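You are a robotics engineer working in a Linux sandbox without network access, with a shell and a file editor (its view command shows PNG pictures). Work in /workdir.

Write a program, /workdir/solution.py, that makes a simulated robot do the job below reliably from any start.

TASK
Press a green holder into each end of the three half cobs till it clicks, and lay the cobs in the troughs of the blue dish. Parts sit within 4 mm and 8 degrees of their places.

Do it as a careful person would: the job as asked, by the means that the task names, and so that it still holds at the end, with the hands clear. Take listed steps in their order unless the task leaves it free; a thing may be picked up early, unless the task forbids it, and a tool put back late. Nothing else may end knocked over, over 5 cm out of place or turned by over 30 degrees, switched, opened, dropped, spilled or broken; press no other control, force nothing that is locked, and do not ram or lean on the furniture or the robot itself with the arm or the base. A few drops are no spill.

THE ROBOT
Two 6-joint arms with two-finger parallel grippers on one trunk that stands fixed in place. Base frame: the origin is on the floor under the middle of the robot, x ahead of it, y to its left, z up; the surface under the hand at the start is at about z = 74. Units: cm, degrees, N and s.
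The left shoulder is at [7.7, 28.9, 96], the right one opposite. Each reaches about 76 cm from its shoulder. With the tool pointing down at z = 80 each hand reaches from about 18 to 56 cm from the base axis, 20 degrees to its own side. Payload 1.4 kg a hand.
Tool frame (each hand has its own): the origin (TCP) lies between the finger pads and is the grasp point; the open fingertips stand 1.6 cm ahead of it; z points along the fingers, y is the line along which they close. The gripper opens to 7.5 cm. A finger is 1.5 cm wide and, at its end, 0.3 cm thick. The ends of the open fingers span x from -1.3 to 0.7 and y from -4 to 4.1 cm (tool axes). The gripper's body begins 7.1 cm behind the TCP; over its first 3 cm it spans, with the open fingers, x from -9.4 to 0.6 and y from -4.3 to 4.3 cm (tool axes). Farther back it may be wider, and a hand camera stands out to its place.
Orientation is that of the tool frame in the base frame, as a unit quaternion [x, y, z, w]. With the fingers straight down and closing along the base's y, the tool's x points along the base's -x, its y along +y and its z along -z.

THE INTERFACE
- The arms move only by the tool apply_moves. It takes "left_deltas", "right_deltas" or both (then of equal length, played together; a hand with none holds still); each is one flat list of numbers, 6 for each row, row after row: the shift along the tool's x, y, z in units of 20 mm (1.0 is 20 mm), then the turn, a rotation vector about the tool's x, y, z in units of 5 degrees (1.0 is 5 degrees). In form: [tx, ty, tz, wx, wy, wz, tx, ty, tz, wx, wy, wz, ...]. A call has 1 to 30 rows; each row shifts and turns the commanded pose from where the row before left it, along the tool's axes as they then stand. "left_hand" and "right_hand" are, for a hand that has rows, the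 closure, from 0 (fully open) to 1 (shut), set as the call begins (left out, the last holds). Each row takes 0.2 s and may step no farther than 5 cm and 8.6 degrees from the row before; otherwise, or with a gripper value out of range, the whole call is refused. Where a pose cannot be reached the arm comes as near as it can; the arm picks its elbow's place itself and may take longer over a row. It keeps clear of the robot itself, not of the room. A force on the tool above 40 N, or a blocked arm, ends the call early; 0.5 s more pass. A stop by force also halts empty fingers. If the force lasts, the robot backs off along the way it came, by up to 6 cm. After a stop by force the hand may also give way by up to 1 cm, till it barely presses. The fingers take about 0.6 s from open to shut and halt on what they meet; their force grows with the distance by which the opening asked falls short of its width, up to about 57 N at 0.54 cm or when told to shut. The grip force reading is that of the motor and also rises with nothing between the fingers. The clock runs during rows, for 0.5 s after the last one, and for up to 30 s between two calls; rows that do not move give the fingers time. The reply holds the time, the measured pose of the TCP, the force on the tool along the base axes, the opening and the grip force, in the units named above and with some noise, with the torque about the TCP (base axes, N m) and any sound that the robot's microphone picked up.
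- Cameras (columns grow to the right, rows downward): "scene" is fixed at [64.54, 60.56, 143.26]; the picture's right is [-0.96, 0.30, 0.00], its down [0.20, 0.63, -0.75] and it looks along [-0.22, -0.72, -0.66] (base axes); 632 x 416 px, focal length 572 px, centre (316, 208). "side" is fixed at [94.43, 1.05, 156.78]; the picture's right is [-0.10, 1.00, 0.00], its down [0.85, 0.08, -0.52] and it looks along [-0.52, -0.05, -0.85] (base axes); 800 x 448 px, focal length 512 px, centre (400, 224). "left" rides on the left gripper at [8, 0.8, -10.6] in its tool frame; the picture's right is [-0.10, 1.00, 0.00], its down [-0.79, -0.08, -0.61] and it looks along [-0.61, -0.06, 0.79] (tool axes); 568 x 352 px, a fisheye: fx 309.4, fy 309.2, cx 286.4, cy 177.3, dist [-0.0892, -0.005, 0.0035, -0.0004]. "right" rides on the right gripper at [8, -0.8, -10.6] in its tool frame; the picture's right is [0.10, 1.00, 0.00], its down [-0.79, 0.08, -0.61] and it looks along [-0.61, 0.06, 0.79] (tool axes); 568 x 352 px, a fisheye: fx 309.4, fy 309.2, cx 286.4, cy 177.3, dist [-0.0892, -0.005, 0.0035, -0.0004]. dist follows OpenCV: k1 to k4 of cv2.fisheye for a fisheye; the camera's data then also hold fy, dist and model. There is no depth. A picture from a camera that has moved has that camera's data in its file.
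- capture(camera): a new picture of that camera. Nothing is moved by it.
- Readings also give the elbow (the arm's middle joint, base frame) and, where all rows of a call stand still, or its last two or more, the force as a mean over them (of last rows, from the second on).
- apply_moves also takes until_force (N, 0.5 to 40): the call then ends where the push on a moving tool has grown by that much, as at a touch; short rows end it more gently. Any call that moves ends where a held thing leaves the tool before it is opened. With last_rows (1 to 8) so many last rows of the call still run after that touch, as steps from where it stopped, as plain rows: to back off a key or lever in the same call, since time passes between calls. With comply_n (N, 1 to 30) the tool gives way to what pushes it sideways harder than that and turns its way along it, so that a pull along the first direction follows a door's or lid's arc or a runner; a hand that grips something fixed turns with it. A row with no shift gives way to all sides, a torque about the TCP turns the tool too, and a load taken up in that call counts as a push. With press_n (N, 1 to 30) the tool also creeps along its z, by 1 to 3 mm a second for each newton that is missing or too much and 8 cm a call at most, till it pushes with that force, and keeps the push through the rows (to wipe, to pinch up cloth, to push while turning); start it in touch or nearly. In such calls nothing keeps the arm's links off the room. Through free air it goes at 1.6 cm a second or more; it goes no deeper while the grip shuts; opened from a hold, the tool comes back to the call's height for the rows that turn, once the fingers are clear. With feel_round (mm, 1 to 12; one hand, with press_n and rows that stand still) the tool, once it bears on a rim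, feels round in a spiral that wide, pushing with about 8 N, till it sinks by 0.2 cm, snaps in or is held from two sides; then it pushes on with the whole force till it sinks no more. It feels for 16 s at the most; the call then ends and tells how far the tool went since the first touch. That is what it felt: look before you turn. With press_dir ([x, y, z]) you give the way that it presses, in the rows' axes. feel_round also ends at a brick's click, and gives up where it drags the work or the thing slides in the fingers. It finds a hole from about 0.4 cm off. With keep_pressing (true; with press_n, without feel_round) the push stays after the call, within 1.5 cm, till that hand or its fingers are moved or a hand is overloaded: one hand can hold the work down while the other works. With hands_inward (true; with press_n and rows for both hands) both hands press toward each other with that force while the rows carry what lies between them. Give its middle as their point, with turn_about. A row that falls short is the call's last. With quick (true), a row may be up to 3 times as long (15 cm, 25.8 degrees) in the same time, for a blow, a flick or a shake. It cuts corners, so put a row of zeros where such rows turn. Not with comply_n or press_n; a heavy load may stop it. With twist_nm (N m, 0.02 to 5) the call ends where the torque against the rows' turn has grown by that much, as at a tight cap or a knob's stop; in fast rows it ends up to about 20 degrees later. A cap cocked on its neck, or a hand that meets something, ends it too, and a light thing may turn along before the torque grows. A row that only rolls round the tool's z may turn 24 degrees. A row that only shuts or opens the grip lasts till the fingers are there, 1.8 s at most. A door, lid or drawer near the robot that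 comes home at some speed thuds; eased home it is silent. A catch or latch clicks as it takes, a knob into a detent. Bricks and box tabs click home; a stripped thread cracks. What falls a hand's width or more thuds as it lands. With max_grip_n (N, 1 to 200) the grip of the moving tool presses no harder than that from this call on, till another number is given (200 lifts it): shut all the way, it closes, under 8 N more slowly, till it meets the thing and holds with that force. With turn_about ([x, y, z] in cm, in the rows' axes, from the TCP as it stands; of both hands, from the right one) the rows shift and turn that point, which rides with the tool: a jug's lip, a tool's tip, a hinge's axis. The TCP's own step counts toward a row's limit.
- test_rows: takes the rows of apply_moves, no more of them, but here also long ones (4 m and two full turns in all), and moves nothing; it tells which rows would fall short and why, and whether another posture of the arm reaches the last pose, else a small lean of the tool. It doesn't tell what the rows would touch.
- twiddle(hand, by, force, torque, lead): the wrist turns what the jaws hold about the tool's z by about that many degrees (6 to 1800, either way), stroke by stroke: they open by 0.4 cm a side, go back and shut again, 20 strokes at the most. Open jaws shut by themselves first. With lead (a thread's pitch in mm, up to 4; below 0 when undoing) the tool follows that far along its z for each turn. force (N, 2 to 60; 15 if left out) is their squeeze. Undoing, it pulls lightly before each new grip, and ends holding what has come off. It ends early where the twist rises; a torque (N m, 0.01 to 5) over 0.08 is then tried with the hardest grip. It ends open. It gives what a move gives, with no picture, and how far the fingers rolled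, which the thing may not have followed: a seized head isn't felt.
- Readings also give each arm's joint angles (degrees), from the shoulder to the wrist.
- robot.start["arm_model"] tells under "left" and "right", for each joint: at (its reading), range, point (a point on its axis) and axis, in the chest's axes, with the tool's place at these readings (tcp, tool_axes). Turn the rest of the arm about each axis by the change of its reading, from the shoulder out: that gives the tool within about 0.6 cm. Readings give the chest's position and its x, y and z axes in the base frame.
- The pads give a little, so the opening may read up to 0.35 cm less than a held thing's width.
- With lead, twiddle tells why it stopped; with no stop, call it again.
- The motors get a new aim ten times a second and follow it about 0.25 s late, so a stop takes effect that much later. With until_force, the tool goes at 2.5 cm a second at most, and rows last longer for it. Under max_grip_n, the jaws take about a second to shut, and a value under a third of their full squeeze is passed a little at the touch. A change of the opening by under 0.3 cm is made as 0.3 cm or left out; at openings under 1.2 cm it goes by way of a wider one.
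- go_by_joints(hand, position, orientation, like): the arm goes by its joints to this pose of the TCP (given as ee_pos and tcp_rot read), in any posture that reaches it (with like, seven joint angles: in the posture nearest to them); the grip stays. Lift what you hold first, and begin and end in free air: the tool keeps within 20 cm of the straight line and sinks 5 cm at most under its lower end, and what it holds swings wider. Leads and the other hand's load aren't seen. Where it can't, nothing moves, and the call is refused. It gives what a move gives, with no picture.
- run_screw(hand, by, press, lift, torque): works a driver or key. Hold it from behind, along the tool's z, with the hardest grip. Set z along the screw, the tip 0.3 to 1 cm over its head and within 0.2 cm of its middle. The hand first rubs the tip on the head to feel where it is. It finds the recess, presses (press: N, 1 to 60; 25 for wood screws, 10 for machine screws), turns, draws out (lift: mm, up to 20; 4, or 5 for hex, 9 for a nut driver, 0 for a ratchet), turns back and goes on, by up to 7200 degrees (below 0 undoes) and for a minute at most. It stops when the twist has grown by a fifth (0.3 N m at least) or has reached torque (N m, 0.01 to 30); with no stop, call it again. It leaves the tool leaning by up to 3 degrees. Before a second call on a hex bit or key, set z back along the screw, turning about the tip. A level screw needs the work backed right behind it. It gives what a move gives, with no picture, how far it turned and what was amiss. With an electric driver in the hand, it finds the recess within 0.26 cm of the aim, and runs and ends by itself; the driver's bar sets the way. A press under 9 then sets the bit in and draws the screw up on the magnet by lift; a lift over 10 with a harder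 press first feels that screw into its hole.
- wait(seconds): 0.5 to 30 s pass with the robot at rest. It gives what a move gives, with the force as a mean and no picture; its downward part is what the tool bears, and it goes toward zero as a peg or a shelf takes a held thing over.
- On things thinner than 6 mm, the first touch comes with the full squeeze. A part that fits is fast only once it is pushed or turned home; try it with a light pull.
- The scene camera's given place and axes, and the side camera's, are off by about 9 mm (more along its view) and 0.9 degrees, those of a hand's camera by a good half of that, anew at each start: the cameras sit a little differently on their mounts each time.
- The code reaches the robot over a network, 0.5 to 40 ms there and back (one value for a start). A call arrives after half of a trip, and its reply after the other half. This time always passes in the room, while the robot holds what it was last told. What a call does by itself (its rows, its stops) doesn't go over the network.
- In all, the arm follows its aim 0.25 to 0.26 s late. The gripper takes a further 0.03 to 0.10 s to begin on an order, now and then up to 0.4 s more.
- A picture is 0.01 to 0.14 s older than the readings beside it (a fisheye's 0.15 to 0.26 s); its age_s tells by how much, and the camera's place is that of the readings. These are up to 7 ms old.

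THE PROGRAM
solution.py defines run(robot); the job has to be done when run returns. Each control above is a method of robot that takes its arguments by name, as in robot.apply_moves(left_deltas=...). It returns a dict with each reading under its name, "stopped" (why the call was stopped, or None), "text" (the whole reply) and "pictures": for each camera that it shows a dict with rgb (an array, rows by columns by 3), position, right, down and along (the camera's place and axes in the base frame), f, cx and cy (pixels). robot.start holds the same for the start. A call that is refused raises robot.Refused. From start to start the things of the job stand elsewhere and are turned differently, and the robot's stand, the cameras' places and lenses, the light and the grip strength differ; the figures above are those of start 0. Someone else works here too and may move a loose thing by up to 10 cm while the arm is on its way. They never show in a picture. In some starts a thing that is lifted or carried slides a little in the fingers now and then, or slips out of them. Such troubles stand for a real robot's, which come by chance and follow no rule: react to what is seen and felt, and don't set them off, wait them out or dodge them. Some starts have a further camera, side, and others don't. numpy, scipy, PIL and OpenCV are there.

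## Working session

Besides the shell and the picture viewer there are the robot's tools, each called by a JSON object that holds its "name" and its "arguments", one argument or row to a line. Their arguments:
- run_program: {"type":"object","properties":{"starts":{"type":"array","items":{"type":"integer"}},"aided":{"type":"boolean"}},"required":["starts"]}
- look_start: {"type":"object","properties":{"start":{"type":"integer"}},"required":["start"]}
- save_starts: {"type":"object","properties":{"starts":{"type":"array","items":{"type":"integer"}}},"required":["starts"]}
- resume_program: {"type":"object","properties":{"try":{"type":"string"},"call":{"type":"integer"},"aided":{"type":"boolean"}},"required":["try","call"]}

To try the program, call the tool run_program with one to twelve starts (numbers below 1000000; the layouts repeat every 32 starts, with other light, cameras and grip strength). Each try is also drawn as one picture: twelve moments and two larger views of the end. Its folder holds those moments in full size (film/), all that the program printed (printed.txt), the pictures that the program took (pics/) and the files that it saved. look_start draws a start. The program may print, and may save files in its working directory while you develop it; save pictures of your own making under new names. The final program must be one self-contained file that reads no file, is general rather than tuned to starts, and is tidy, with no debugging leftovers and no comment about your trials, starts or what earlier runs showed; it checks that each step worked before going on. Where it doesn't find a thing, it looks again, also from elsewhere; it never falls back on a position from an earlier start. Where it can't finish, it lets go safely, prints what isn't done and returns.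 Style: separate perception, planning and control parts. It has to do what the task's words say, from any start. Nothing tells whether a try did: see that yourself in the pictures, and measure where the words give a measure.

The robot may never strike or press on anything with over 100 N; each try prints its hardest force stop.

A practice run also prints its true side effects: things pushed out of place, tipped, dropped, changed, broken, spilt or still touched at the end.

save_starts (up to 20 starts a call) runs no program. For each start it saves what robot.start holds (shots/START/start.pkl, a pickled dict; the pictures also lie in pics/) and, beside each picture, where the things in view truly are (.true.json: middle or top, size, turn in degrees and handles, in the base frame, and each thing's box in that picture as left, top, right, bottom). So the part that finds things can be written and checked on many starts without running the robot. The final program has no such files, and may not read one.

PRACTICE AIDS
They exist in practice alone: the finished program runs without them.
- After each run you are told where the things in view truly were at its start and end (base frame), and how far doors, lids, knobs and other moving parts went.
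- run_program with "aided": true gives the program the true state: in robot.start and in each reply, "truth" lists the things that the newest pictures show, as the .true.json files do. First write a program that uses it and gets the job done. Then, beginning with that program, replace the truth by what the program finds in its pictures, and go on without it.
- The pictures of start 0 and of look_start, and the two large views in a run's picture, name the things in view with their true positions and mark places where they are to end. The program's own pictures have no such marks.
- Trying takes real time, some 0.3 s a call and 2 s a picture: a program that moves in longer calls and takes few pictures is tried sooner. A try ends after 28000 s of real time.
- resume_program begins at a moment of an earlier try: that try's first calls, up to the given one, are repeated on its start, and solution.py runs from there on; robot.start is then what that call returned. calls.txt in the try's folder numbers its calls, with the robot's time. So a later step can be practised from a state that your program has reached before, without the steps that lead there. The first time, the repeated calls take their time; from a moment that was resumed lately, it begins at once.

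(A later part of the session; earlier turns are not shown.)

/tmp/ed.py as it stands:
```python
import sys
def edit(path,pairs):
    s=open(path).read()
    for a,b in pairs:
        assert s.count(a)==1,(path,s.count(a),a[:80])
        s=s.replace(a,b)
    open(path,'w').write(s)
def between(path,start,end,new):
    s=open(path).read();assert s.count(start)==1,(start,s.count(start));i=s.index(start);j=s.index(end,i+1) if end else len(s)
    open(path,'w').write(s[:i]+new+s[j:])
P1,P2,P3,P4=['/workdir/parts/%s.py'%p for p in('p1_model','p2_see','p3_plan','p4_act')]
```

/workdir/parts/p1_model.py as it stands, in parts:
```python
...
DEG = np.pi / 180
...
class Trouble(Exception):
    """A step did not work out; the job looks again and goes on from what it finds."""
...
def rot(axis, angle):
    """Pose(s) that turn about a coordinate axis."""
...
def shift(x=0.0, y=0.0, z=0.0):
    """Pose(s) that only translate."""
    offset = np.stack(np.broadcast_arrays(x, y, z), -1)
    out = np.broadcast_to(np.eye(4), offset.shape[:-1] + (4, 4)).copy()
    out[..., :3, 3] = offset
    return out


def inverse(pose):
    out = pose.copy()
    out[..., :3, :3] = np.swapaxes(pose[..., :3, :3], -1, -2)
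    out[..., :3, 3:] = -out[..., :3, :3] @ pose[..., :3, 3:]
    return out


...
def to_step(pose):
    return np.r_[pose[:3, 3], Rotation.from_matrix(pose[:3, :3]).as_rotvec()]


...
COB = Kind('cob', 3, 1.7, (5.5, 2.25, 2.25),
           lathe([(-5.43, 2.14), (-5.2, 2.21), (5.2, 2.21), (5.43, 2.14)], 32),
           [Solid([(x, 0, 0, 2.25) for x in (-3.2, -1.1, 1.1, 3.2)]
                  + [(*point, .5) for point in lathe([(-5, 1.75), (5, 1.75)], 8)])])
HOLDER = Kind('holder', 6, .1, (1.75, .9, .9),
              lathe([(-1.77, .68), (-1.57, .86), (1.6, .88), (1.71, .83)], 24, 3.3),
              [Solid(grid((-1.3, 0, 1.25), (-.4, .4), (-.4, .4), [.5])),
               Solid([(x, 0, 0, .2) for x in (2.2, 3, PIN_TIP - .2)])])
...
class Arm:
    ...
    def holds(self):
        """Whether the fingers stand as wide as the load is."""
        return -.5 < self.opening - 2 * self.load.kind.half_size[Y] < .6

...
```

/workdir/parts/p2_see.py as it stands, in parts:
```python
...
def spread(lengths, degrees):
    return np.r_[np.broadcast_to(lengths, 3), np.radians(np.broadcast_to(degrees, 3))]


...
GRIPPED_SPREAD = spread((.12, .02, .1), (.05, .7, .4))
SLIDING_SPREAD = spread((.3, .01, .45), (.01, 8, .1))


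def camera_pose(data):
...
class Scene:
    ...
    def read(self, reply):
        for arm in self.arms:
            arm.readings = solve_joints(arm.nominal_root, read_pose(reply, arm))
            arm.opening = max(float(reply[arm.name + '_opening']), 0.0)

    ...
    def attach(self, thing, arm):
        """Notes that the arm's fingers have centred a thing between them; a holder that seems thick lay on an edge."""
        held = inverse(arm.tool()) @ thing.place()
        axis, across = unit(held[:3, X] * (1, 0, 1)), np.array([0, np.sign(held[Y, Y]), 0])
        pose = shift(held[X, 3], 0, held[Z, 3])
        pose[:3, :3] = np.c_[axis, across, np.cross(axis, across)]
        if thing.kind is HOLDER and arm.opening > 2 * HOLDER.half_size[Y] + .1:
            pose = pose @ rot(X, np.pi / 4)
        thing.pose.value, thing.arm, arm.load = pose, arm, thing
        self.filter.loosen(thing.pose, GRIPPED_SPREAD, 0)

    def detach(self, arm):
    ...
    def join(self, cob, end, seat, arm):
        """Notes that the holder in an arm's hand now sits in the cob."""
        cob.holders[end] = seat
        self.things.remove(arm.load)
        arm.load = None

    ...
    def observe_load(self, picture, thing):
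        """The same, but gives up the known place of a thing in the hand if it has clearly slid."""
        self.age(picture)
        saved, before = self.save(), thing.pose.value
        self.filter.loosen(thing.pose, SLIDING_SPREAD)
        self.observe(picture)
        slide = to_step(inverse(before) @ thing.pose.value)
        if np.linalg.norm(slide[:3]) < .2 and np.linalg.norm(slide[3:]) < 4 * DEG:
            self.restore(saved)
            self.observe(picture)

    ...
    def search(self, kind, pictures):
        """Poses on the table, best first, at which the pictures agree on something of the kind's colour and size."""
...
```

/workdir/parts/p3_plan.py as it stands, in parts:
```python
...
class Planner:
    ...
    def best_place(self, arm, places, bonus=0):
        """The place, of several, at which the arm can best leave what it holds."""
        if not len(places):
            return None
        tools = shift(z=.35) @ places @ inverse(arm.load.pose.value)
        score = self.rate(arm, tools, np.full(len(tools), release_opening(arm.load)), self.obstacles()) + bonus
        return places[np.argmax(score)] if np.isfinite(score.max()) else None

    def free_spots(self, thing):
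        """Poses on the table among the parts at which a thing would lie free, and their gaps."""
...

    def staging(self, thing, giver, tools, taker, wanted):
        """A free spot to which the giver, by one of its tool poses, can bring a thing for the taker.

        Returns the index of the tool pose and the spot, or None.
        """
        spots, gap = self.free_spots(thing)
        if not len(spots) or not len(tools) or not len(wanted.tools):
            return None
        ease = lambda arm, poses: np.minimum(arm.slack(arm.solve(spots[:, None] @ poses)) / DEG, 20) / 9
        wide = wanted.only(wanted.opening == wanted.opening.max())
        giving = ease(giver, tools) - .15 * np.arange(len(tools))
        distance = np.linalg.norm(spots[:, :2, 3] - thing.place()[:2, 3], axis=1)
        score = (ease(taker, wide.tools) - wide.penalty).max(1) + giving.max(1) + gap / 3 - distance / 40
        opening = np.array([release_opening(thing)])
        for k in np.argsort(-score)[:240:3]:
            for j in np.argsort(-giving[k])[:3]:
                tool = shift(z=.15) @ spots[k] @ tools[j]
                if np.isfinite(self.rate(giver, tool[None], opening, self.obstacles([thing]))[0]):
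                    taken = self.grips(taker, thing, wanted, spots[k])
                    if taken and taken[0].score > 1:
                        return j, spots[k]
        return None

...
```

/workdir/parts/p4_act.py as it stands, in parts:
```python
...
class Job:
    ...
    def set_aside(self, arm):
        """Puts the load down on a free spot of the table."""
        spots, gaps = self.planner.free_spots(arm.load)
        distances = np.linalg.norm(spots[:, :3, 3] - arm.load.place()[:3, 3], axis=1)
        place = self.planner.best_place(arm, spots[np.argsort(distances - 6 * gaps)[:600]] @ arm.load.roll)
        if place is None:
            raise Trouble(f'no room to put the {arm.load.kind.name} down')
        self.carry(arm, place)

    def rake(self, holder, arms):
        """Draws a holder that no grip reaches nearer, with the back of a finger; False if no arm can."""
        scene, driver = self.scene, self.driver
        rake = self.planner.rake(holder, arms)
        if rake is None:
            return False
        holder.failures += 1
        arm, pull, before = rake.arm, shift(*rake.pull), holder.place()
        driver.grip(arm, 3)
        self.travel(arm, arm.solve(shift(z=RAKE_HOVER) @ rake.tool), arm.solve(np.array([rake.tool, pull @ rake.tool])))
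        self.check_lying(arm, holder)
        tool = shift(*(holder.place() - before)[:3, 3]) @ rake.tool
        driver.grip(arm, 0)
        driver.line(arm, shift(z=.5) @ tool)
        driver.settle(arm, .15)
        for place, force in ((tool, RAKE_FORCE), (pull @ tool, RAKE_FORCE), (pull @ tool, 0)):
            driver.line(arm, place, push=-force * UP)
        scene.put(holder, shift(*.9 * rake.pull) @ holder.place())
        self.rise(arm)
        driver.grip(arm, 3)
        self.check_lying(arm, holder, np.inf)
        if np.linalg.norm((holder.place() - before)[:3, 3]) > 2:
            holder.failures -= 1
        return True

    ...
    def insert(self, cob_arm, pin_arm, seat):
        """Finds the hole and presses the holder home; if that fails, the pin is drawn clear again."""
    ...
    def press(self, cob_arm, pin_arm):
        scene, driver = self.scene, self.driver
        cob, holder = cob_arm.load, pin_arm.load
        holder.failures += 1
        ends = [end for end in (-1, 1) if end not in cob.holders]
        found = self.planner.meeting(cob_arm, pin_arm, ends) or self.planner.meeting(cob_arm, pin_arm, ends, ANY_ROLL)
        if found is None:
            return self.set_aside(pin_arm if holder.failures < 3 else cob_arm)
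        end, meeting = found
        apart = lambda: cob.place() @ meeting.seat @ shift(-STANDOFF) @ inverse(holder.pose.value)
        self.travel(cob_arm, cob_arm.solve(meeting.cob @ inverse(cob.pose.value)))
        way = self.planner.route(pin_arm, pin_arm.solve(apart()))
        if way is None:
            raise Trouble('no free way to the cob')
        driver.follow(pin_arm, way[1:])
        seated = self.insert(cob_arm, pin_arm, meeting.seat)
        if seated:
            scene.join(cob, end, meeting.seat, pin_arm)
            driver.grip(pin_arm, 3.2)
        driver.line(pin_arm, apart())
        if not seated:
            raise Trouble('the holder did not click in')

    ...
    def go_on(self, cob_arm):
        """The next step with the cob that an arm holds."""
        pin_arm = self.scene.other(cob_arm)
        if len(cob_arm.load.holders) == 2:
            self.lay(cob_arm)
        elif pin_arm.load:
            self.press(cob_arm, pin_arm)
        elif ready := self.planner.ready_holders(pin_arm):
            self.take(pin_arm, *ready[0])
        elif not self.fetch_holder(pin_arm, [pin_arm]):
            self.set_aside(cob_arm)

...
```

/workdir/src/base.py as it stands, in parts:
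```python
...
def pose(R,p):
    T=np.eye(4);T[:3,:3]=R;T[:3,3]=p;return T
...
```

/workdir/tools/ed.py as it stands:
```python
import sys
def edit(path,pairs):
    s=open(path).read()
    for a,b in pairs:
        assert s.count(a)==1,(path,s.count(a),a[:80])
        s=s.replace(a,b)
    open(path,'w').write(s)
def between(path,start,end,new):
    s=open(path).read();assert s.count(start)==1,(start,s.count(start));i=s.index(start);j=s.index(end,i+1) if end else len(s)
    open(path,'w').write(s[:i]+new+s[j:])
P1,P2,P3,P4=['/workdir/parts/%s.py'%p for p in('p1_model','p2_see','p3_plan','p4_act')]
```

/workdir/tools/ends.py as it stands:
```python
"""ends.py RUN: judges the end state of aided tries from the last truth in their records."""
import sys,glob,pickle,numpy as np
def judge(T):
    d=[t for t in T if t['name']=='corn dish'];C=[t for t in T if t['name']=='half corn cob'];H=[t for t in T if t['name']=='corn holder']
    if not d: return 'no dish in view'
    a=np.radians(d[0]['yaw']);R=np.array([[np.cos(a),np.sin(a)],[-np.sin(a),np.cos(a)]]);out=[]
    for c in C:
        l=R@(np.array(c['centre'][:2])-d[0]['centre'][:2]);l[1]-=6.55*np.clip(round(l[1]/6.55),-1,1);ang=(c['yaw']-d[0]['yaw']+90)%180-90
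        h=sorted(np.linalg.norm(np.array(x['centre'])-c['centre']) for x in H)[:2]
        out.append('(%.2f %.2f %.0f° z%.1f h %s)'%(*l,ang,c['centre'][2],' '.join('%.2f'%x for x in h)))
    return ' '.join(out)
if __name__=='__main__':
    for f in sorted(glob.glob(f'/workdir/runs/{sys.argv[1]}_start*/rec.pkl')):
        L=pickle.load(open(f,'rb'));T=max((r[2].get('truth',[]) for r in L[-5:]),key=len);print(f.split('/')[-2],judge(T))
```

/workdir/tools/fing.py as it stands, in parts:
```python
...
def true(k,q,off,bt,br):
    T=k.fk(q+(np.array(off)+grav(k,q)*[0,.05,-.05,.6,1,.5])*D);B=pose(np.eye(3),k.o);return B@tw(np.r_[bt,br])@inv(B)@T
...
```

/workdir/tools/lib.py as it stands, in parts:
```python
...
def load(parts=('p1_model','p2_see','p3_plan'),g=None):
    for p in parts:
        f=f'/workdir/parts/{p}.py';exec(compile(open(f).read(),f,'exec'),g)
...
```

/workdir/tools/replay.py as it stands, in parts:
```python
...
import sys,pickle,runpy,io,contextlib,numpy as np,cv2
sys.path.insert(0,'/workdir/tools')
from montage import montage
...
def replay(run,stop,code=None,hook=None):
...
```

```bash
cd /workdir && grep -n "class Thing" -A32 parts/p1_model.py; grep -n "class Kind" -B2 -A60 parts/p1_model.py | head -110
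```

```text
329:class Thing:
330-    """A dish, cob or holder; its pose is in the base frame, or in the tool frame of the arm that holds it."""
331-
332-    def __init__(self, kind, pose):
333-        self.kind, self.pose = kind, pose
334-        self.arm = None
335-        self.roll = np.eye(4)   # of a held thing: its pose, as it lay, from the upright one
336-        self.holders = {}       # of a cob: end -> pose of the holder that sits in it
337-        self.pin_votes = 0.0    # of a holder: evidence that the pin lies along +x
338-        self.pin_looks = 0      # of a holder: extra looks taken to tell that
339-        self.misses = 0         # pictures in a row that did not show it in its place
340-        self.match = 0.0        # share of its outline that the last picture confirmed
341-        self.failures = 0       # steps with it that went wrong
342-        self.layings = 0        # of a cob: how often it was laid in a trough
343-
344-    def place(self):
345-        return self.pose.value if self.arm is None else self.arm.tool() @ self.pose.value
346-
347-    def parts(self):
348-        return [(self.kind, np.eye(4))] + [(HOLDER, local) for local in self.holders.values()]
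349-
350-    def bodies(self, place=None):
351-        place = self.place() if place is None else place
352-        return [(solid, place @ local) for kind, local in self.parts() for solid in kind.solids]
353-
354-
355-def balls_of(bodies):
356-    """The balls (..., n, 4) of (solid, pose) pairs whose poses may be stacked alike."""
357-    return np.concatenate([transform(pose, solid.balls) for solid, pose in bodies], -2)
358-
359-
158-
159-@dataclass(eq=False)
160:class Kind:
161-    """A sort of thing.  Its frame lies in the middle of its coloured body, x along its axis."""
162-    name: str
163-    count: int
164-    weight: float
165-    half_size: tuple
166-    outline: np.ndarray
167-    solids: list
168-
169-
170-TABLE = 74.0
171-PIN_TIP = 4.0           # ahead of the middle of a holder's handle
172-PIN_DEPTH = 2.15        # of a seated pin in the cob
173-COB = Kind('cob', 3, 1.7, (5.5, 2.25, 2.25),
174-           lathe([(-5.43, 2.14), (-5.2, 2.21), (5.2, 2.21), (5.43, 2.14)], 32),
175-           [Solid([(x, 0, 0, 2.25) for x in (-3.2, -1.1, 1.1, 3.2)]
176-                  + [(*point, .5) for point in lathe([(-5, 1.75), (5, 1.75)], 8)])])
177-HOLDER = Kind('holder', 6, .1, (1.75, .9, .9),
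178-              lathe([(-1.77, .68), (-1.57, .86), (1.6, .88), (1.71, .83)], 24, 3.3),
179-              [Solid(grid((-1.3, 0, 1.25), (-.4, .4), (-.4, .4), [.5])),
180-               Solid([(x, 0, 0, .2) for x in (2.2, 3, PIN_TIP - .2)])])
181-DISH = Kind('dish', 1, 0, (7.2, 10.8, 1.05),
182-            slab([(-.7, .38), (0, .12), (.7, .07), (1.05, .39)], (7.2, 10.77), 1.42),
183-            [box((-7.2, 7.2), (-10.8, 10.8), (-1.05, .75))])
184-TROUGH_PITCH = 6.55
185-TROUGHS = [shift(0, k * TROUGH_PITCH, 1.95) for k in (-1, 0, 1)]
186-SEATED = shift(PIN_DEPTH - PIN_TIP)     # a seated holder, from the mouth of its hole
187-
188-
189-def mouth(end):
190-    """Pose, in a cob's frame, of the hole in the end -1 or +1; its x points inward."""
191-    return rot(Z, np.pi * (end > 0)) @ shift(-COB.half_size[X])
192-
193-
194-FULL_OPENING = 7.5
195-TIP = np.array([.13, 0, 1.55])
196-FINGER_ROWS = [(1.4, -.2, .47, .15, 2), (.6, -.9, .4, .22, 3), (-.4, -1.8, .3, .32, 3), (-1.8, -3, .17, .45, 4),
197-               (-3.5, -4.4, 0, .62, 4), (-5.1, -5.8, -.3, .9, 4), (-6.7, -8.2, -.6, 1.2, 4)]
198-
199-
200-def finger(side, rows):
201-    """A stretch of a shut finger, from rows of balls (z, first x, last x, radius, count)."""
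202-    return Solid([(x, side * r, z, r) for z, first, last, r, n in rows for x in np.linspace(first, last, n)])
203-
204-
205-FINGERS = [(side, finger(side, rows)) for side in (-1, 1) for rows in (FINGER_ROWS[:5], FINGER_ROWS[4:])]
206-TORSO = [(box(*sides), np.eye(4)) for sides in (((-6, 18), (-44, 44), (81, 86)), ((-8, 8), (-10, 10), (0, 160)),
207-                                                ((0, 12), (25, 35), (86, 99)), ((0, 12), (-35, -25), (86, 99)))]
208-
209-UPPER_ARM, FOREARM, WRIST_LINK, TOOL = 26.4, np.array([-6, 0, 24.5]), 7.4, np.array([4.4, 0, 16.63])
210-ELBOW_STRAIGHT = np.arctan2(-FOREARM[X], FOREARM[Z])
211-JOINT_AXES = (Z, Y, Y, Y, X, Z)
212-JOINT_OFFSETS = [shift(), shift(2), shift(z=UPPER_ARM), shift(*FOREARM), shift(z=WRIST_LINK), shift()]
213-JOINT_LOW = np.array([-140 * DEG, -88 * DEG, ELBOW_STRAIGHT + 8 * DEG, -88 * DEG, -88 * DEG, -118 * DEG])
214-JOINT_HIGH = np.radians([140, 118, 170, 88, 88, 118])
215-STIFFNESS = np.array([80, 80, 80, 10, 10, 10]) * 100.0      # servos, N cm per radian
216-FLEX_SHARE = .06                                            # what the links add to a servo's give, unread
217-WEIGHTS = [(1, (0, 0, 13.2), 9.8), (2, (-3, 0, 12.2), 11.8), (4, (0, 0, 0), 3.9), (6, (-3.5, 0, -10), 7.8)]
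218-SAG = np.radians([0, .05, -.04, .6, .95, .5]) / 100         # unread bend per N cm of the arm's own weight
219-
220-
```

```bash
cd /workdir && cp -r parts src/parts_v4 && cat > /tmp/e.py <<'E'
import sys; sys.path.insert(0,'/workdir/tools')
from ed import *
edit(P1,[("""        self.holders = {}       # of a cob""","""        self.gripped = None     # of a held thing: its pose in the hand as the fingers shut
        self.presses = 0        # of a held thing: presses in a row with this grip that did not end in a click
        self.holders = {}       # of a cob""")])
edit(P2,[("""SLIDING_SPREAD = spread((.3, .01, .45), (.01, 8, .1))
""","""SLIDING_SPREAD = spread((.3, .01, .45), (.01, 8, .1))
LARGEST_SWIVEL = {HOLDER: 6 * DEG, COB: np.pi}  # a holder's glossy side can mirror grey, which looks like a swivel
"""),
("""        thing.pose.value, thing.arm, arm.load = pose, arm, thing
""","""        thing.pose.value, thing.arm, arm.load = pose, arm, thing
        thing.gripped, thing.presses = pose, 0
"""),
("""        cob.holders[end] = seat
""","""        cob.holders[end], cob.presses = seat, 0
"""),
("""        slide = to_step(inverse(before) @ thing.pose.value)
        if np.linalg.norm(slide[:3]) < .2 and np.linalg.norm(slide[3:]) < 4 * DEG:
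""","""        slide, whole = (to_step(inverse(pose) @ thing.pose.value) for pose in (before, thing.gripped))
        slight = np.linalg.norm(slide[:3]) < .2 and np.linalg.norm(slide[3:]) < 4 * DEG
        if slight or np.linalg.norm(whole[3:]) > LARGEST_SWIVEL[thing.kind] and not thing.match > .92:
""")])
edit(P4,[("""        spots, gaps = self.planner.free_spots(arm.load)
        distances = np.linalg.norm(spots[:, :3, 3] - arm.load.place()[:3, 3], axis=1)
        place = self.planner.best_place(arm, spots[np.argsort(distances - 6 * gaps)[:600]] @ arm.load.roll)
        if place is None:
""","""        place = self.planner.resting_place(arm)
        if place is None:
"""),
("""        holder.failures += 1
        ends = [""","""        holder.failures += 1
        for thing in (cob, holder):
            thing.presses += 1
        ends = ["""),
("""            return self.set_aside(pin_arm if holder.failures < 3 else cob_arm)
""","""            raise Trouble('the hands cannot meet with these grips')
"""),
("""        elif pin_arm.load:
            self.press(cob_arm, pin_arm)
""","""        elif pin_arm.load and pin_arm.load.presses:
            self.set_aside(pin_arm)
        elif pin_arm.load:
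            self.press(cob_arm, pin_arm)
        elif cob_arm.load.presses >= 2:
            cob_arm.load.failures += 1
            self.set_aside(cob_arm)
"""),
('''        """The next step with the cob that an arm holds."""''','''        """The next step with the cob that an arm holds; after a failed press, things are gripped anew."""''')])
edit(P3,[("""    def staging(self""","""    def resting_place(self, arm):
        \"\"\"A free spot near by at which the arm can leave its load: level if it can, or else on one end; or None.\"\"\"
        thing = arm.load
        spots, gaps = self.free_spots(thing)
        spots = spots[np.argsort(np.linalg.norm(spots[:, :3, 3] - thing.place()[:3, 3], axis=1) - 6 * gaps)]
        for pitch, first in itertools.product(np.radians([0, -10, 10, -20, 20]), range(0, min(len(spots), 1800), 600)):
            tilt = shift(z=thing.kind.half_size[X] * abs(np.sin(pitch))) @ rot(Y, pitch)
            place = self.best_place(arm, spots[first:first + 600] @ tilt @ thing.roll)
            if place is not None:
                return place
        return None

    def staging(self""")])
E
python3 /tmp/e.py && tools/build.sh dev && cat > /tmp/v1.py <<'E'
import sys; sys.path.insert(0,'/workdir/tools')
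from replay import *
import time
job,r,G=replay('022_start5',1147)
src=open('/workdir/parts/p3_plan.py').read()
import re,textwrap
f=src[src.index('    def resting_place'):src.index('    def staging')]
exec(textwrap.dedent(f),G)
for a in job.scene.arms:
    t=time.time();print(a.name,a.load.pose.value[:3,[0,3]].T); p=G['resting_place'](job.planner,a); print(p,time.time()-t)
E
timeout 400 python3 /tmp/v1.py | tail -14
```

```text
Trouble: the holder did not click in
Trouble: no room to put the holder down
left [[-0.51  0.03  0.86]
 [ 0.23 -0.    1.57]]
[[-0.25  0.97 -0.04 40.65]
 [-0.95 -0.26 -0.17  6.77]
 [-0.17 -0.    0.98 75.2 ]
 [ 0.    0.    0.    1.  ]] 0.6083426475524902
right [[-0.87 -0.    0.5 ]
 [-0.5  -0.    0.76]]
[[  0.87   0.5   -0.    42.65]
 [ -0.5    0.87  -0.   -11.23]
 [  0.     0.     1.    76.25]
 [  0.     0.     0.     1.  ]] 0.5807993412017822
```

{"name": "run_program", "arguments": {
  "starts": [5,12,16,17,22,23,24,25],
  "aided": true
}}

```text
start 5: the program ran to its end; ended at 828 s after 524 calls; force stops 0; side effects: none; picture: runs/023_start5/film.png
truly, at the start (base frame, cm): corn dish middle [56.8, -1.6, 75.0], turned -135.0 degrees; half corn cob middle [57.8, 24.0, 76.2], turned 46.0 degrees; half corn cob middle [45.0, 14.7, 76.2], turned -129.0 degrees; half corn cob middle [29.2, -3.7, 76.2], turned -49.0 degrees; corn holder middle [68.0, 19.1, 74.9], turned -119.0 degrees; corn holder middle [65.4, 7.6, 74.9], turned -62.0 degrees; corn holder middle [75.6, 14.2, 74.9], turned -148.0 degrees; corn holder middle [42.1, -7.7, 74.9], turned -14.0 degrees; corn holder middle [33.7, -15.8, 74.9], turned 24.0 degrees; corn holder middle [45.1, -21.8, 74.9], turned 66.0 degrees; leaflet middle [30.2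, -59.9, 87.3], turned -135.0 degrees; thick bamboo piece middle [28.6, -36.8, 75.0], turned 41.0 degrees; iron frame middle [14.5, -44.2, 74.9], turned -135.0 degrees; tee bamboo piece middle [20.5, -28.7, 75.0], turned -47.0 degrees; zigzag bamboo piece middle [31.3, -26.4, 75.0], turned -133.0 degrees; notched bamboo piece middle [6.8, -58.0, 75.0], turned -42.0 degrees
truly, at the end (base frame, cm): corn dish middle [56.8, -1.6, 75.0], turned -135.0 degrees; half corn cob middle [61.4, -6.3, 76.9], turned -135.0 degrees; half corn cob middle [52.0, 2.8, 77.0], turned -135.0 degrees; half corn cob middle [56.6, -1.7, 76.9], turned -135.0 degrees; corn holder middle [57.0, -10.7, 76.9], turned -45.0 degrees; corn holder middle [47.5, -1.6, 77.0], turned 135.0 degrees; corn holder middle [52.2, -6.0, 76.9], turned -45.0 degrees; corn holder middle [65.8, -1.9, 76.9], turned -45.0 degrees; corn holder middle [61.1, 2.7, 76.9], turned -45.0 degrees; corn holder middle [56.4, 7.1, 77.0], turned -45.0 degrees; zigzag bamboo piece middle [31.3, -26.4, 75.0], turned -133.0 degrees; thick bamboo piece middle [28.6, -36.8, 75.0], turned 41.0 degrees; tee bamboo piece middle [20.5, -28.7, 75.0], turned -47.0 degrees; crooked bamboo piece middle [23.1, -16.9, 75.0], turned -45.0 degrees; hooked bamboo piece middle [14.0, -20.4, 75.0], turned -131.0 degrees; leaflet middle [30.2, -59.9, 87.3], turned -135.0 degrees
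cpu 51 snaps 6 ['Done.']

start 12: the program ran to its end; ended at 739 s after 457 calls; force stops 0; side effects: none; picture: runs/023_start12/film.png
truly, at the start (base frame, cm): corn dish middle [49.4, -7.0, 75.0], turned -134.0 degrees; half corn cob middle [50.9, 13.8, 76.2], turned -109.0 degrees; half corn cob middle [38.3, 6.4, 76.2], turned -144.0 degrees; half corn cob middle [26.4, -8.4, 76.2], turned -30.0 degrees; corn holder middle [65.1, 10.3, 74.9], turned -136.0 degrees; corn holder middle [58.0, 8.1, 74.9], turned -46.0 degrees; corn holder middle [68.8, 5.9, 74.9], turned -177.0 degrees; corn holder middle [36.4, -14.6, 74.9], turned -6.0 degrees; corn holder middle [25.0, -19.1, 74.9], turned 30.0 degrees; corn holder middle [43.7, -23.0, 74.9], turned 30.0 degrees; crooked bamboo piece middle [16.1, -24.0, 75.0], turned -45.0 degrees; zigzag bamboo piece middle [24.3, -33.4, 75.0], turned -133.0 degrees; tee bamboo piece middle [13.4, -35.8, 75.0], turned -47.0 degrees; thick bamboo piece middle [21.6, -43.9, 75.0], turned 41.0 degrees; leaflet middle [63.9, -24.5, 87.3], turned -135.0 degrees
truly, at the end (base frame, cm): corn dish middle [49.4, -7.0, 75.0], turned -134.0 degrees; half corn cob middle [44.7, -2.3, 76.9], turned 46.0 degrees; half corn cob middle [54.1, -11.7, 76.9], turned -134.0 degrees; half corn cob middle [49.4, -7.0, 76.9], turned -134.0 degrees; corn holder middle [45.0, -11.4, 76.9], turned -44.0 degrees; corn holder middle [53.7, -2.5, 76.9], turned 136.0 degrees; corn holder middle [40.4, -6.8, 76.9], turned 136.0 degrees; corn holder middle [49.8, -16.1, 76.9], turned -44.0 degrees; corn holder middle [58.4, -7.2, 76.9], turned 136.0 degrees; corn holder middle [49.0, 2.2, 76.9], turned -44.0 degrees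; zigzag bamboo piece middle [24.3, -33.4, 75.0], turned -133.0 degrees; crooked bamboo piece middle [16.1, -24.0, 75.0], turned -45.0 degrees; thick bamboo piece middle [21.6, -43.9, 75.0], turned 41.0 degrees; tee bamboo piece middle [13.4, -35.8, 75.0], turned -47.0 degrees; leaflet middle [63.9, -24.5, 87.3], turned -135.0 degrees; iron frame middle [7.4, -51.3, 74.9], turned -135.0 degrees
cpu 51 snaps 6 ['Trouble: a holder is not where it was', 'Done.']

start 16: the program ran to its end; ended at 670 s after 425 calls; force stops 0; side effects: none; picture: runs/023_start16/film.png
truly, at the start (base frame, cm): corn dish middle [48.4, -10.1, 75.0], turned -134.0 degrees; half corn cob middle [48.5, 14.7, 76.2], turned -124.0 degrees; half corn cob middle [39.8, 4.5, 76.2], turned -134.0 degrees; half corn cob middle [29.0, -4.8, 76.2], turned -112.0 degrees; corn holder middle [56.2, 12.2, 74.9], turned -124.0 degrees; corn holder middle [58.2, 0.1, 74.9], turned -95.0 degrees; corn holder middle [70.7, 2.2, 74.9], turned -179.0 degrees; corn holder middle [38.2, -17.8, 74.9], turned 23.0 degrees; corn holder middle [34.9, -14.7, 74.9], turned 45.0 degrees; corn holder middle [41.2, -26.9, 74.9], turned 48.0 degrees; zigzag bamboo piece middle [24.3, -33.4, 75.0], turned -133.0 degrees; crooked bamboo piece middle [16.1, -24.0, 75.0], turned -45.0 degrees; tee bamboo piece middle [13.4, -35.8, 75.0], turned -47.0 degrees; thick bamboo piece middle [21.6, -43.9, 75.0], turned 41.0 degrees; leaflet middle [65.5, -24.5, 87.3], turned -135.0 degrees
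truly, at the end (base frame, cm): corn dish middle [48.4, -10.1, 75.0], turned -134.0 degrees; half corn cob middle [43.7, -5.6, 77.0], turned 46.0 degrees; half corn cob middle [53.2, -14.7, 76.9], turned -134.0 degrees; half corn cob middle [48.4, -10.2, 76.9], turned -134.0 degrees; corn holder middle [57.5, -10.2, 76.9], turned 136.0 degrees; corn holder middle [44.1, -14.7, 76.9], turned -44.0 degrees; corn holder middle [39.4, -10.1, 76.9], turned 136.0 degrees; corn holder middle [52.7, -5.8, 76.9], turned 136.0 degrees; corn holder middle [48.8, -19.1, 76.9], turned -44.0 degrees; corn holder middle [48.0, -1.1, 77.0], turned -44.0 degrees; zigzag bamboo piece middle [24.3, -33.4, 75.0], turned -133.0 degrees; thick bamboo piece middle [21.6, -43.9, 75.0], turned 41.0 degrees; crooked bamboo piece middle [16.1, -24.0, 75.0], turned -45.0 degrees; tee bamboo piece middle [13.4, -35.8, 75.0], turned -47.0 degrees; leaflet middle [65.5, -24.5, 87.3], turned -135.0 degrees; leaflet middle [23.1, -66.9, 87.3], turned -135.0 degrees
cpu 40 snaps 6 ['Done.']

start 17: the program ran to its end; ended at 765 s after 480 calls; force stops 0; side effects: none; picture: runs/023_start17/film.png
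truly, at the start (base frame, cm): corn dish middle [52.4, -4.8, 75.0], turned -145.0 degrees; half corn cob middle [54.9, 22.2, 76.2], turned 17.0 degrees; half corn cob middle [41.4, 7.7, 76.2], turned -126.0 degrees; half corn cob middle [26.5, -6.3, 76.2], turned -149.0 degrees; corn holder middle [62.9, 16.7, 74.9], turned -95.0 degrees; corn holder middle [63.3, 3.9, 74.9], turned -38.0 degrees; corn holder middle [74.4, 8.6, 74.9], turned -163.0 degrees; corn holder middle [37.3, -9.4, 74.9], turned 10.0 degrees; corn holder middle [39.9, -28.9, 74.9], turned 30.0 degrees; corn holder middle [40.1, -20.4, 74.9], turned 58.0 degrees; crooked bamboo piece middle [19.6, -20.4, 75.0], turned -45.0 degrees; zigzag bamboo piece middle [27.8, -29.9, 75.0], turned -133.0 degrees; tee bamboo piece middle [17.0, -32.2, 75.0], turned -47.0 degrees; thick bamboo piece middle [25.1, -40.4, 75.0], turned 41.0 degrees; leaflet middle [69.1, -21.0, 87.3], turned -135.0 degrees; iron frame middle [11.0, -47.7, 74.9], turned -135.0 degrees
truly, at the end (base frame, cm): corn dish middle [52.4, -4.8, 75.0], turned -145.0 degrees; half corn cob middle [52.5, -4.7, 76.9], turned 35.0 degrees; half corn cob middle [56.0, -10.2, 76.9], turned -145.0 degrees; half corn cob middle [48.6, 0.7, 76.9], turned 34.0 degrees; corn holder middle [61.1, -6.7, 76.9], turned 125.0 degrees; corn holder middle [43.5, -2.8, 76.9], turned 124.0 degrees; corn holder middle [50.9, -13.8, 76.9], turned -55.0 degrees; corn holder middle [57.6, -1.2, 76.9], turned -55.0 degrees; corn holder middle [53.8, 4.2, 76.9], turned 124.0 degrees; corn holder middle [47.4, -8.2, 76.9], turned -55.0 degrees; zigzag bamboo piece middle [27.8, -29.9, 75.0], turned -133.0 degrees; thick bamboo piece middle [25.1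, -40.4, 75.0], turned 41.0 degrees; tee bamboo piece middle [17.0, -32.2, 75.0], turned -47.0 degrees; crooked bamboo piece middle [19.6, -20.4, 75.0], turned -45.0 degrees; iron frame middle [11.0, -47.7, 74.9], turned -135.0 degrees; leaflet middle [26.6, -63.4, 87.3], turned -135.0 degrees
cpu 49 snaps 6 ['Trouble: a holder is not where it was', 'Done.']

start 22: the program ran to its end; ended at 777 s after 454 calls; force stops 0; side effects: none; picture: runs/023_start22/film.png
truly, at the start (base frame, cm): corn dish middle [46.3, 39.0, 75.0], turned -90.0 degrees; half corn cob middle [28.9, 53.7, 76.2], turned 163.0 degrees; half corn cob middle [28.6, 41.1, 76.2], turned -109.0 degrees; half corn cob middle [29.5, 19.9, 76.2], turned -167.0 degrees; corn holder middle [40.1, 60.5, 74.9], turned -54.0 degrees; corn holder middle [50.2, 52.9, 74.9], turned 9.0 degrees; corn holder middle [53.4, 63.0, 74.9], turned -107.0 degrees; corn holder middle [46.5, 28.2, 74.9], turned 20.0 degrees; corn holder middle [48.6, 12.0, 74.9], turned 77.0 degrees; corn holder middle [50.5, 20.6, 74.9], turned 75.0 degrees; crooked bamboo piece middle [33.3, 4.4, 75.0], turned 0.0 degrees; hooked bamboo piece middle [29.3, -4.5, 75.0], turned -86.0 degrees; tee bamboo piece middle [39.8, -5.8, 75.0], turned -2.0 degrees; long bamboo piece middle [32.1, -14.8, 75.0], turned -87.0 degrees; zigzag bamboo piece middle [45.8, 3.5, 75.0], turned -88.0 degrees; thick bamboo piece middle [51.3, -5.8, 75.0], turned 86.0 degrees
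truly, at the end (base frame, cm): corn dish middle [46.3, 39.0, 75.0], turned -90.0 degrees; half corn cob middle [46.3, 38.8, 76.9], turned -89.0 degrees; half corn cob middle [52.8, 39.1, 76.9], turned -90.0 degrees; half corn cob middle [39.8, 39.0, 77.0], turned -90.0 degrees; corn holder middle [39.8, 32.8, 76.9], turned 180.0 degrees; corn holder middle [46.3, 32.6, 76.9], turned -179.0 degrees; corn holder middle [39.8, 45.2, 76.9], turned 0.0 degrees; corn holder middle [52.8, 45.3, 76.9], turned -180.0 degrees; corn holder middle [46.2, 45.0, 76.9], turned -179.0 degrees; corn holder middle [52.8, 32.9, 76.9], turned -180.0 degrees; square bamboo piece middle [31.0, -28.2, 75.0], turned -82.0 degrees; stepped bamboo piece middle [38.8, -36.2, 75.0], turned -93.0 degrees; long bamboo piece middle [32.1, -14.8, 75.0], turned -87.0 degrees; iron frame middle [46.5, -21.0, 74.9], turned -90.0 degrees; notched bamboo piece middle [50.8, -36.2, 75.0], turned 3.0 degrees; hooked bamboo piece middle [29.3, -4.5, 75.0], turned -86.0 degrees
cpu 46 snaps 6 ['Trouble: the left hand does not hold its holder', 'Done.']

start 23: the program ran to its end; ended at 891 s after 532 calls; force stops 0; side effects: none; picture: runs/023_start23/film.png
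truly, at the start (base frame, cm): corn dish middle [53.7, -10.6, 75.0], turned -134.0 degrees; half corn cob middle [53.6, 12.2, 76.2], turned -150.0 degrees; half corn cob middle [39.7, 1.3, 76.2], turned 47.0 degrees; half corn cob middle [28.1, -10.6, 76.2], turned 141.0 degrees; corn holder middle [65.7, 5.7, 74.9], turned -146.0 degrees; corn holder middle [65.4, -4.7, 74.9], turned -43.0 degrees; corn holder middle [73.4, -0.6, 74.9], turned -171.0 degrees; corn holder middle [41.1, -16.0, 74.9], turned -18.0 degrees; corn holder middle [33.7, -21.7, 74.9], turned 27.0 degrees; corn holder middle [48.1, -25.5, 74.9], turned 92.0 degrees; crooked bamboo piece middle [19.6, -27.5, 75.0], turned -45.0 degrees; zigzag bamboo piece middle [27.8, -37.0, 75.0], turned -133.0 degrees; tee bamboo piece middle [17.0, -39.3, 75.0], turned -47.0 degrees; thick bamboo piece middle [25.1, -47.4, 75.0], turned 41.0 degrees; leaflet middle [69.1, -28.1, 87.3], turned -135.0 degrees
truly, at the end (base frame, cm): corn dish middle [53.7, -10.6, 75.0], turned -134.0 degrees; half corn cob middle [49.0, -6.0, 77.0], turned -134.0 degrees; half corn cob middle [58.4, -15.2, 76.9], turned 46.0 degrees; half corn cob middle [53.6, -10.7, 76.9], turned 47.0 degrees; corn holder middle [49.4, -15.2, 76.9], turned -43.0 degrees; corn holder middle [54.1, -19.6, 76.9], turned -44.0 degrees; corn holder middle [44.7, -10.5, 77.0], turned -44.0 degrees; corn holder middle [57.9, -6.2, 76.9], turned -43.0 degrees; corn holder middle [62.7, -10.7, 76.9], turned -44.0 degrees; corn holder middle [53.3, -1.6, 77.0], turned 136.0 degrees; zigzag bamboo piece middle [27.8, -37.0, 75.0], turned -133.0 degrees; crooked bamboo piece middle [19.6, -27.5, 75.0], turned -45.0 degrees; tee bamboo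 piece middle [17.0, -39.3, 75.0], turned -47.0 degrees; thick bamboo piece middle [25.1, -47.4, 75.0], turned 41.0 degrees; leaflet middle [69.1, -28.1, 87.3], turned -135.0 degrees; iron frame middle [11.0, -54.8, 74.9], turned -135.0 degrees
cpu 97 snaps 6 ['Trouble: stopped in row 7 (left hand): the held thing left the tool; t', 'Done.']

start 24: the program ran to its end; ended at 804 s after 508 calls; force stops 0; side effects: none; picture: runs/023_start24/film.png
truly, at the start (base frame, cm): corn dish middle [53.4, -5.3, 75.0], turned -137.0 degrees; half corn cob middle [49.8, 18.3, 76.2], turned -19.0 degrees; half corn cob middle [39.4, 2.1, 76.2], turned -136.0 degrees; half corn cob middle [25.3, -8.4, 76.2], turned 149.0 degrees; corn holder middle [67.5, 13.0, 74.9], turned -144.0 degrees; corn holder middle [57.8, 8.7, 74.9], turned -50.0 degrees; corn holder middle [70.5, 3.5, 74.9], turned -136.0 degrees; corn holder middle [38.9, -11.1, 74.9], turned 2.0 degrees; corn holder middle [29.5, -18.3, 74.9], turned 30.0 degrees; corn holder middle [44.4, -17.8, 74.9], turned 70.0 degrees; crooked bamboo piece middle [19.6, -20.4, 75.0], turned -45.0 degrees; zigzag bamboo piece middle [27.8, -29.9, 75.0], turned -133.0 degrees; tee bamboo piece middle [17.0, -32.2, 75.0], turned -47.0 degrees; hooked bamboo piece middle [10.5, -23.9, 75.0], turned -131.0 degrees; thick bamboo piece middle [25.1, -40.4, 75.0], turned 41.0 degrees; leaflet middle [69.1, -21.0, 87.3], turned -135.0 degrees
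truly, at the end (base frame, cm): corn dish middle [53.4, -5.3, 75.0], turned -137.0 degrees; half corn cob middle [48.9, -0.6, 77.0], turned -137.0 degrees; half corn cob middle [57.9, -10.1, 76.9], turned -137.0 degrees; half corn cob middle [53.2, -5.4, 76.9], turned 43.0 degrees; corn holder middle [62.5, -5.9, 76.9], turned 133.0 degrees; corn holder middle [53.4, -14.4, 76.9], turned -47.0 degrees; corn holder middle [57.8, -1.1, 76.9], turned -47.0 degrees; corn holder middle [48.7, -9.6, 76.9], turned -47.0 degrees; corn holder middle [44.4, -4.8, 77.0], turned 133.0 degrees; corn holder middle [53.4, 3.7, 77.0], turned -47.0 degrees; zigzag bamboo piece middle [27.8, -29.9, 75.0], turned -133.0 degrees; thick bamboo piece middle [25.1, -40.4, 75.0], turned 41.0 degrees; crooked bamboo piece middle [19.6, -20.4, 75.0], turned -45.0 degrees; tee bamboo piece middle [17.0, -32.2, 75.0], turned -47.0 degrees; hooked bamboo piece middle [10.5, -23.9, 75.0], turned -131.0 degrees; iron frame middle [11.0, -47.7, 74.9], turned -135.0 degrees
cpu 52 snaps 6 ['Trouble: a cob is not where it was', 'Done.']

start 25: the program ran to its end; ended at 804 s after 491 calls; force stops 0; side effects: none; picture: runs/023_start25/film.png
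truly, at the start (base frame, cm): corn dish middle [55.4, -0.9, 75.0], turned -139.0 degrees; half corn cob middle [58.3, 25.3, 76.2], turned -160.0 degrees; half corn cob middle [44.0, 13.3, 76.2], turned -140.0 degrees; half corn cob middle [30.8, -1.8, 76.2], turned 9.0 degrees; corn holder middle [70.5, 14.4, 74.9], turned -111.0 degrees; corn holder middle [63.2, 13.1, 74.9], turned -53.0 degrees; corn holder middle [67.3, 6.3, 74.9], turned -167.0 degrees; corn holder middle [42.8, -9.1, 74.9], turned -19.0 degrees; corn holder middle [34.8, -17.7, 74.9], turned 5.0 degrees; corn holder middle [48.6, -12.6, 74.9], turned 53.0 degrees; crooked bamboo piece middle [23.1, -16.9, 75.0], turned -45.0 degrees; hooked bamboo piece middle [14.0, -20.4, 75.0], turned -131.0 degrees; zigzag bamboo piece middle [31.3, -26.4, 75.0], turned -133.0 degrees; tee bamboo piece middle [20.5, -28.7, 75.0], turned -47.0 degrees; thick bamboo piece middle [28.6, -36.8, 75.0], turned 41.0 degrees
truly, at the end (base frame, cm): corn dish middle [55.4, -0.9, 75.0], turned -139.0 degrees; half corn cob middle [51.1, 4.2, 76.9], turned -139.0 degrees; half corn cob middle [59.6, -5.9, 76.9], turned -140.0 degrees; half corn cob middle [55.5, -0.8, 76.9], turned -139.0 degrees; corn holder middle [60.2, 3.3, 76.9], turned 131.0 degrees; corn holder middle [64.3, -1.9, 76.9], turned -50.0 degrees; corn holder middle [54.9, -10.0, 76.9], turned -50.0 degrees; corn holder middle [46.3, 0.2, 76.9], turned 131.0 degrees; corn holder middle [55.8, 8.3, 76.9], turned -49.0 degrees; corn holder middle [50.9, -4.9, 76.9], turned -49.0 degrees; zigzag bamboo piece middle [31.3, -26.4, 75.0], turned -133.0 degrees; thick bamboo piece middle [28.6, -36.8, 75.0], turned 41.0 degrees; tee bamboo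 piece middle [20.5, -28.7, 75.0], turned -47.0 degrees; crooked bamboo piece middle [23.1, -16.9, 75.0], turned -45.0 degrees; hooked bamboo piece middle [14.0, -20.4, 75.0], turned -131.0 degrees; leaflet middle [30.2, -59.9, 87.3], turned -135.0 degrees
cpu 59 snaps 6 ['Done.']
```

```bash
cd /workdir && python3 tools/ends.py 023; for f in 22 23; do echo == $f; grep -B8 -A14 "does not hold\|Trouble.*left the tool" runs/023_start$f/log.txt | cut -c1-190 | head -26; done
```

```text
023_start12 (-0.12 -0.10 0° z76.9 h 6.22 6.22) (0.12 0.10 0° z76.9 h 6.15 6.22) (0.00 0.00 0° z76.9 h 6.22 6.22)
023_start16 (0.03 0.04 0° z77.0 h 6.22 6.22) (-0.03 0.10 0° z76.9 h 6.22 6.22) (0.07 0.07 0° z76.9 h 6.15 6.22)
023_start17 (-0.14 -0.02 0° z76.9 h 6.19 6.19) (0.15 -0.06 0° z76.9 h 6.19 6.24) (-0.04 -0.13 -1° z76.9 h 6.19 6.27)
023_start22 (0.20 -0.00 1° z76.9 h 6.20 6.20) (-0.10 -0.05 0° z76.9 h 6.20 6.20) (-0.00 0.05 0° z77.0 h 6.20 6.20)
023_start23 (-0.04 -0.03 0° z77.0 h 6.15 6.22) (0.04 0.03 0° z76.9 h 6.15 6.22) (0.14 -0.00 1° z76.9 h 6.16 6.22)
023_start24 (0.09 0.04 0° z77.0 h 6.16 6.22) (-0.02 0.03 0° z76.9 h 6.22 6.23) (0.21 -0.06 0° z76.9 h 6.16 6.30)
023_start25 (-0.10 -0.12 0° z76.9 h 6.24 6.25) (0.11 -0.02 -1° z76.9 h 6.17 6.24) (-0.14 -0.01 0° z76.9 h 6.16 6.24)
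023_start5 (0.07 0.03 0° z76.9 h 6.22 6.22) (0.28 0.04 0° z77.0 h 6.15 6.29) (0.21 -0.07 0° z76.9 h 6.15 6.29)
== 22
1 t0 survey
   things d10[45. 39.] c11[28. 41.] c12[29. 20.] c13[28. 54.] h14[48. 13.]v1.2 h15[47. 28.]v2.5 h16[50. 22.]v1.3 h17[52. 62.]v0.4 h18[50. 53.]v3.5 h19[40. 60.]v1.0 missing []
35 t70 hunt
   things d10[46. 39.] c11[28. 41.] c12[29. 20.] c13[28. 54.] h14[48. 13.]v1.2 h15[47. 28.]v2.8 h16[50. 21.]v1.5 h17[52. 62.]v0.6 h19[40. 60.]v0.9 h18[50. 53.]v0.5 missing []
41 t74 take L h14[48. 13.] slant0/open3.6/sc3.0
   lying 42 holder m1.00 v1.23  true-est [ 0.8   0.17 -0.  ] 
   attach [-0.19  1.35] t-0.0
Trouble: the left hand does not hold its holder
49 t88 recover
54 t90 hunt
   things d10[45. 39.] c11[28. 41.] c12[29. 20.] c13[28. 54.] h15[47. 28.]v4.0 h16[50. 21.]v2.3 h17[52. 62.]v1.2 h19[40. 60.]v1.5 h18[50. 53.]v1.8 h14[49. 13.]v0.1 missing []
66 t102 take L h16[50. 21.] slant0/open3.6/sc3.0
   lying 67 holder m0.97 v2.56  true-est [0.87 0.29 0.  ] 
   attach [-0.24  0.97] t0.1
74 t118 carry L
   lying 81 holder m0.97 v2.71  true-est [ 0.67  0.15 -0.  ] 
82 t133 take L h15[47. 28.] slant0/open3.6/sc3.0
   lying 83 holder m1.00 v4.32  true-est [0.85 0.13 0.01] 
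   attach [-0.31  0.93] t-0.1
90 t148 carry L
   lying 97 holder m0.97 v4.48  true-est [ 0.63  0.11 -0.  ] 
98 t162 take L c11[28. 41.] slant15/open6.6/sc3.2
== 23
204 t396 lay R
   held 205 cob m0.89 w4.44 [-0.34  0.93] t16.0  true-est [0.17 0.04 0.1 ] hole
   lying 208 dish m0.95   true-est [ 0.37  0.21 -0.06] 
   lying 217 cob m1.00   true-est [ 0.2   0.07 -0.04] misfit 0.16 2.2
218 t410 take L c13[59.  6.] slant30/open6.6/sc1.4
   lying 219 cob m0.99   true-est [0.32 0.25 0.06] 
   attach [-0.12  0.93] t30.1
   ! 225 stopped in row 7 (left hand): the held thing left the tool; the commanded pose is now the measured one
Trouble: stopped in row 7 (left hand): the held thing left the tool; the commanded pose is now the measured one
226 t428 recover
231 t431 hunt
   things d10[ 53. -11.] c11[ 58. -15.] c12[ 28. -11.] h14[ 42. -16.]v4.2 h17[65.  5.]v2.1 h19[ 48. -25.]v0.5 h18[63. -3.]v0.8 c13[59.  6.] missing []
235 t431 take L c13[59.  6.] slant30/open6.6/sc1.3
   lying 236 cob m1.00   true-est [0.29 0.17 0.05] 
   attach [-0.09  0.94] t30.3
   held 244 cob m0.59 w4.46 [-0.26  1.07] t30.9  true-est [0.07 0.08 0.  ] hole [0.5 4.3]
245 t446 carry L
   held 246 cob m0.61 w4.44 [-0.22  1.11] t30.7  true-est [ 0.2  -0.07 -0.04] hole [ 4.3 -5.3]
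   lying 253 cob m0.97   true-est [0.39 0.13 0.05] 
254 t458 take R h14[ 42. -16.] slant0/open3.6/sc3.0
   lying 255 holder m1.00 v4.30  true-est [ 0.4  0.2 -0. ] 
   attach [-0.23  0.92] t0.2
265 t477 carry R
```

```bash
cd /workdir && cat > tools/lays.py <<'E'
"""True against estimated error of each laying."""
import glob,re,sys,pickle,numpy as np
R=[]
for f in sorted(glob.glob('/workdir/runs/*/log.txt')):
    if f.split('/')[-2][:3]<sys.argv[1]: continue
    L=None;lay=False
    for l in open(f):
        m=re.match(r'\d+ t\d+ (\w+)',l)
        if m: lay=m[1]=='lay'
        m=re.match(r'\s+lying (\d+) cob.*misfit (\S+) (\S+)',l)
        if m and lay:
            L=L or pickle.load(open(f.replace('log.txt','rec.pkl'),'rb'));n=int(m[1])
            e=[float(x) for x in re.search(r'\[(.*?)\]',l)[1].split()] if 'true-est' in l else None
            T=L[n][2].get('truth',[]);D=[t for k in range(n,0,-1) for t in L[k][2].get('truth',[]) if t['name']=='corn dish'][:1]
            if not D or e is None: continue
            a=np.radians(D[0]['yaw']);Q=np.array([[np.cos(a),np.sin(a)],[-np.sin(a),np.cos(a)]])
            cs=[Q@(np.array(t['centre'][:2])-D[0]['centre'][:2]) for t in T if t['name']=='half corn cob' and t['centre'][2]>76.6]
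            T0=[Q@(np.array(t['centre'][:2])-D[0]['centre'][:2]) for k in range(n-4,n-30,-1) for t in L[k][2].get('truth',[]) if t['name']=='half corn cob' and 76.6<t['centre'][2]<77.05]
            cs=[c for c in cs if sum(np.linalg.norm(c-o)<.3 for o in T0)<1] or cs
            if len(cs)==1:
                c=cs[0];c[1]-=6.55*round(c[1]/6.55);R.append((float(m[2]),*c,np.hypot(*c)))
R=np.array(R);R=R[np.argsort(-R[:,3])];np.set_printoptions(precision=2,suppress=True)
print(len(R),'rms',np.sqrt((R**2).mean(0)),'mean',R.mean(0));print(R[:12].T);print('est-true',np.std(R[:,0]-abs(R[:,1])),np.mean(R[:,0]-abs(R[:,1])), 'over .2:',(R[:,0]>.2).mean(),'over .28:',(R[:,0]>.28).mean())
E
python3 tools/lays.py 019; python3 - <<'E'
import json,glob
f=sorted(glob.glob('/workdir/start0/pics/*scene*.json'));print(f)
for g in glob.glob('/workdir/shots/0/pics/*scene*.true.json')[:1]: print(str(json.load(open(g)))[:900])
E
```

```text
86 rms [0.15 0.13 0.08 0.15] mean [ 0.13  0.01 -0.    0.13]
[[ 0.31  0.27  0.22  0.18  0.11  0.2   0.18  0.32  0.42  0.18  0.06  0.09]
 [-0.36  0.29  0.3   0.27 -0.3   0.24  0.22  0.21  0.22  0.19 -0.19  0.21]
 [-0.04 -0.13  0.1   0.16  0.05  0.05 -0.12 -0.09  0.05  0.11  0.11  0.03]
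 [ 0.36  0.32  0.31  0.31  0.3   0.25  0.25  0.22  0.22  0.22  0.22  0.21]]
est-true 0.08382186664530436 0.029606342896088846 over .2: 0.16279069767441862 over .28: 0.05813953488372093
['/workdir/start0/pics/000_scene.json']
{'time_s': 0.0, 'things': [{'name': 'corn dish', 'centre': [52.3, -9.2, 75.0], 'size': [14.4, 21.6, 2.1], 'yaw': -138.0, 'tilt': 0, 'foot_top_z': [74.0, 76.1], 'box': [192, 194, 339, 292]}, {'name': 'half corn cob', 'centre': [54.2, 15.4, 76.2], 'size': [11.0, 4.5, 4.5], 'yaw': -163.0, 'tilt': 0, 'foot_top_z': [74.0, 78.5], 'box': [254, 321, 338, 390]}, {'name': 'half corn cob', 'centre': [39.1, -0.3, 76.2], 'size': [11.0, 4.5, 4.5], 'yaw': -131.0, 'tilt': 0, 'foot_top_z': [74.0, 78.5], 'box': [333, 220, 381, 285]}, {'name': 'half corn cob', 'centre': [29.1, -11.1, 76.2], 'size': [11.0, 4.5, 4.5], 'yaw': -72.0, 'tilt': 0, 'foot_top_z': [74.0, 78.5], 'box': [360, 173, 418, 225]}, {'name': 'corn holder', 'centre': [46.5, 7.9, 74.9], 'size': [1.8, 1.8, 5.8], 'yaw': -121.0, 'tilt': 90, 'foot_top_z': [74.0, 75.8], 'box': [324, 289, 340, 321]}, {'name': 'corn holder', 'centre': [63.3, 2.4, 74.
```

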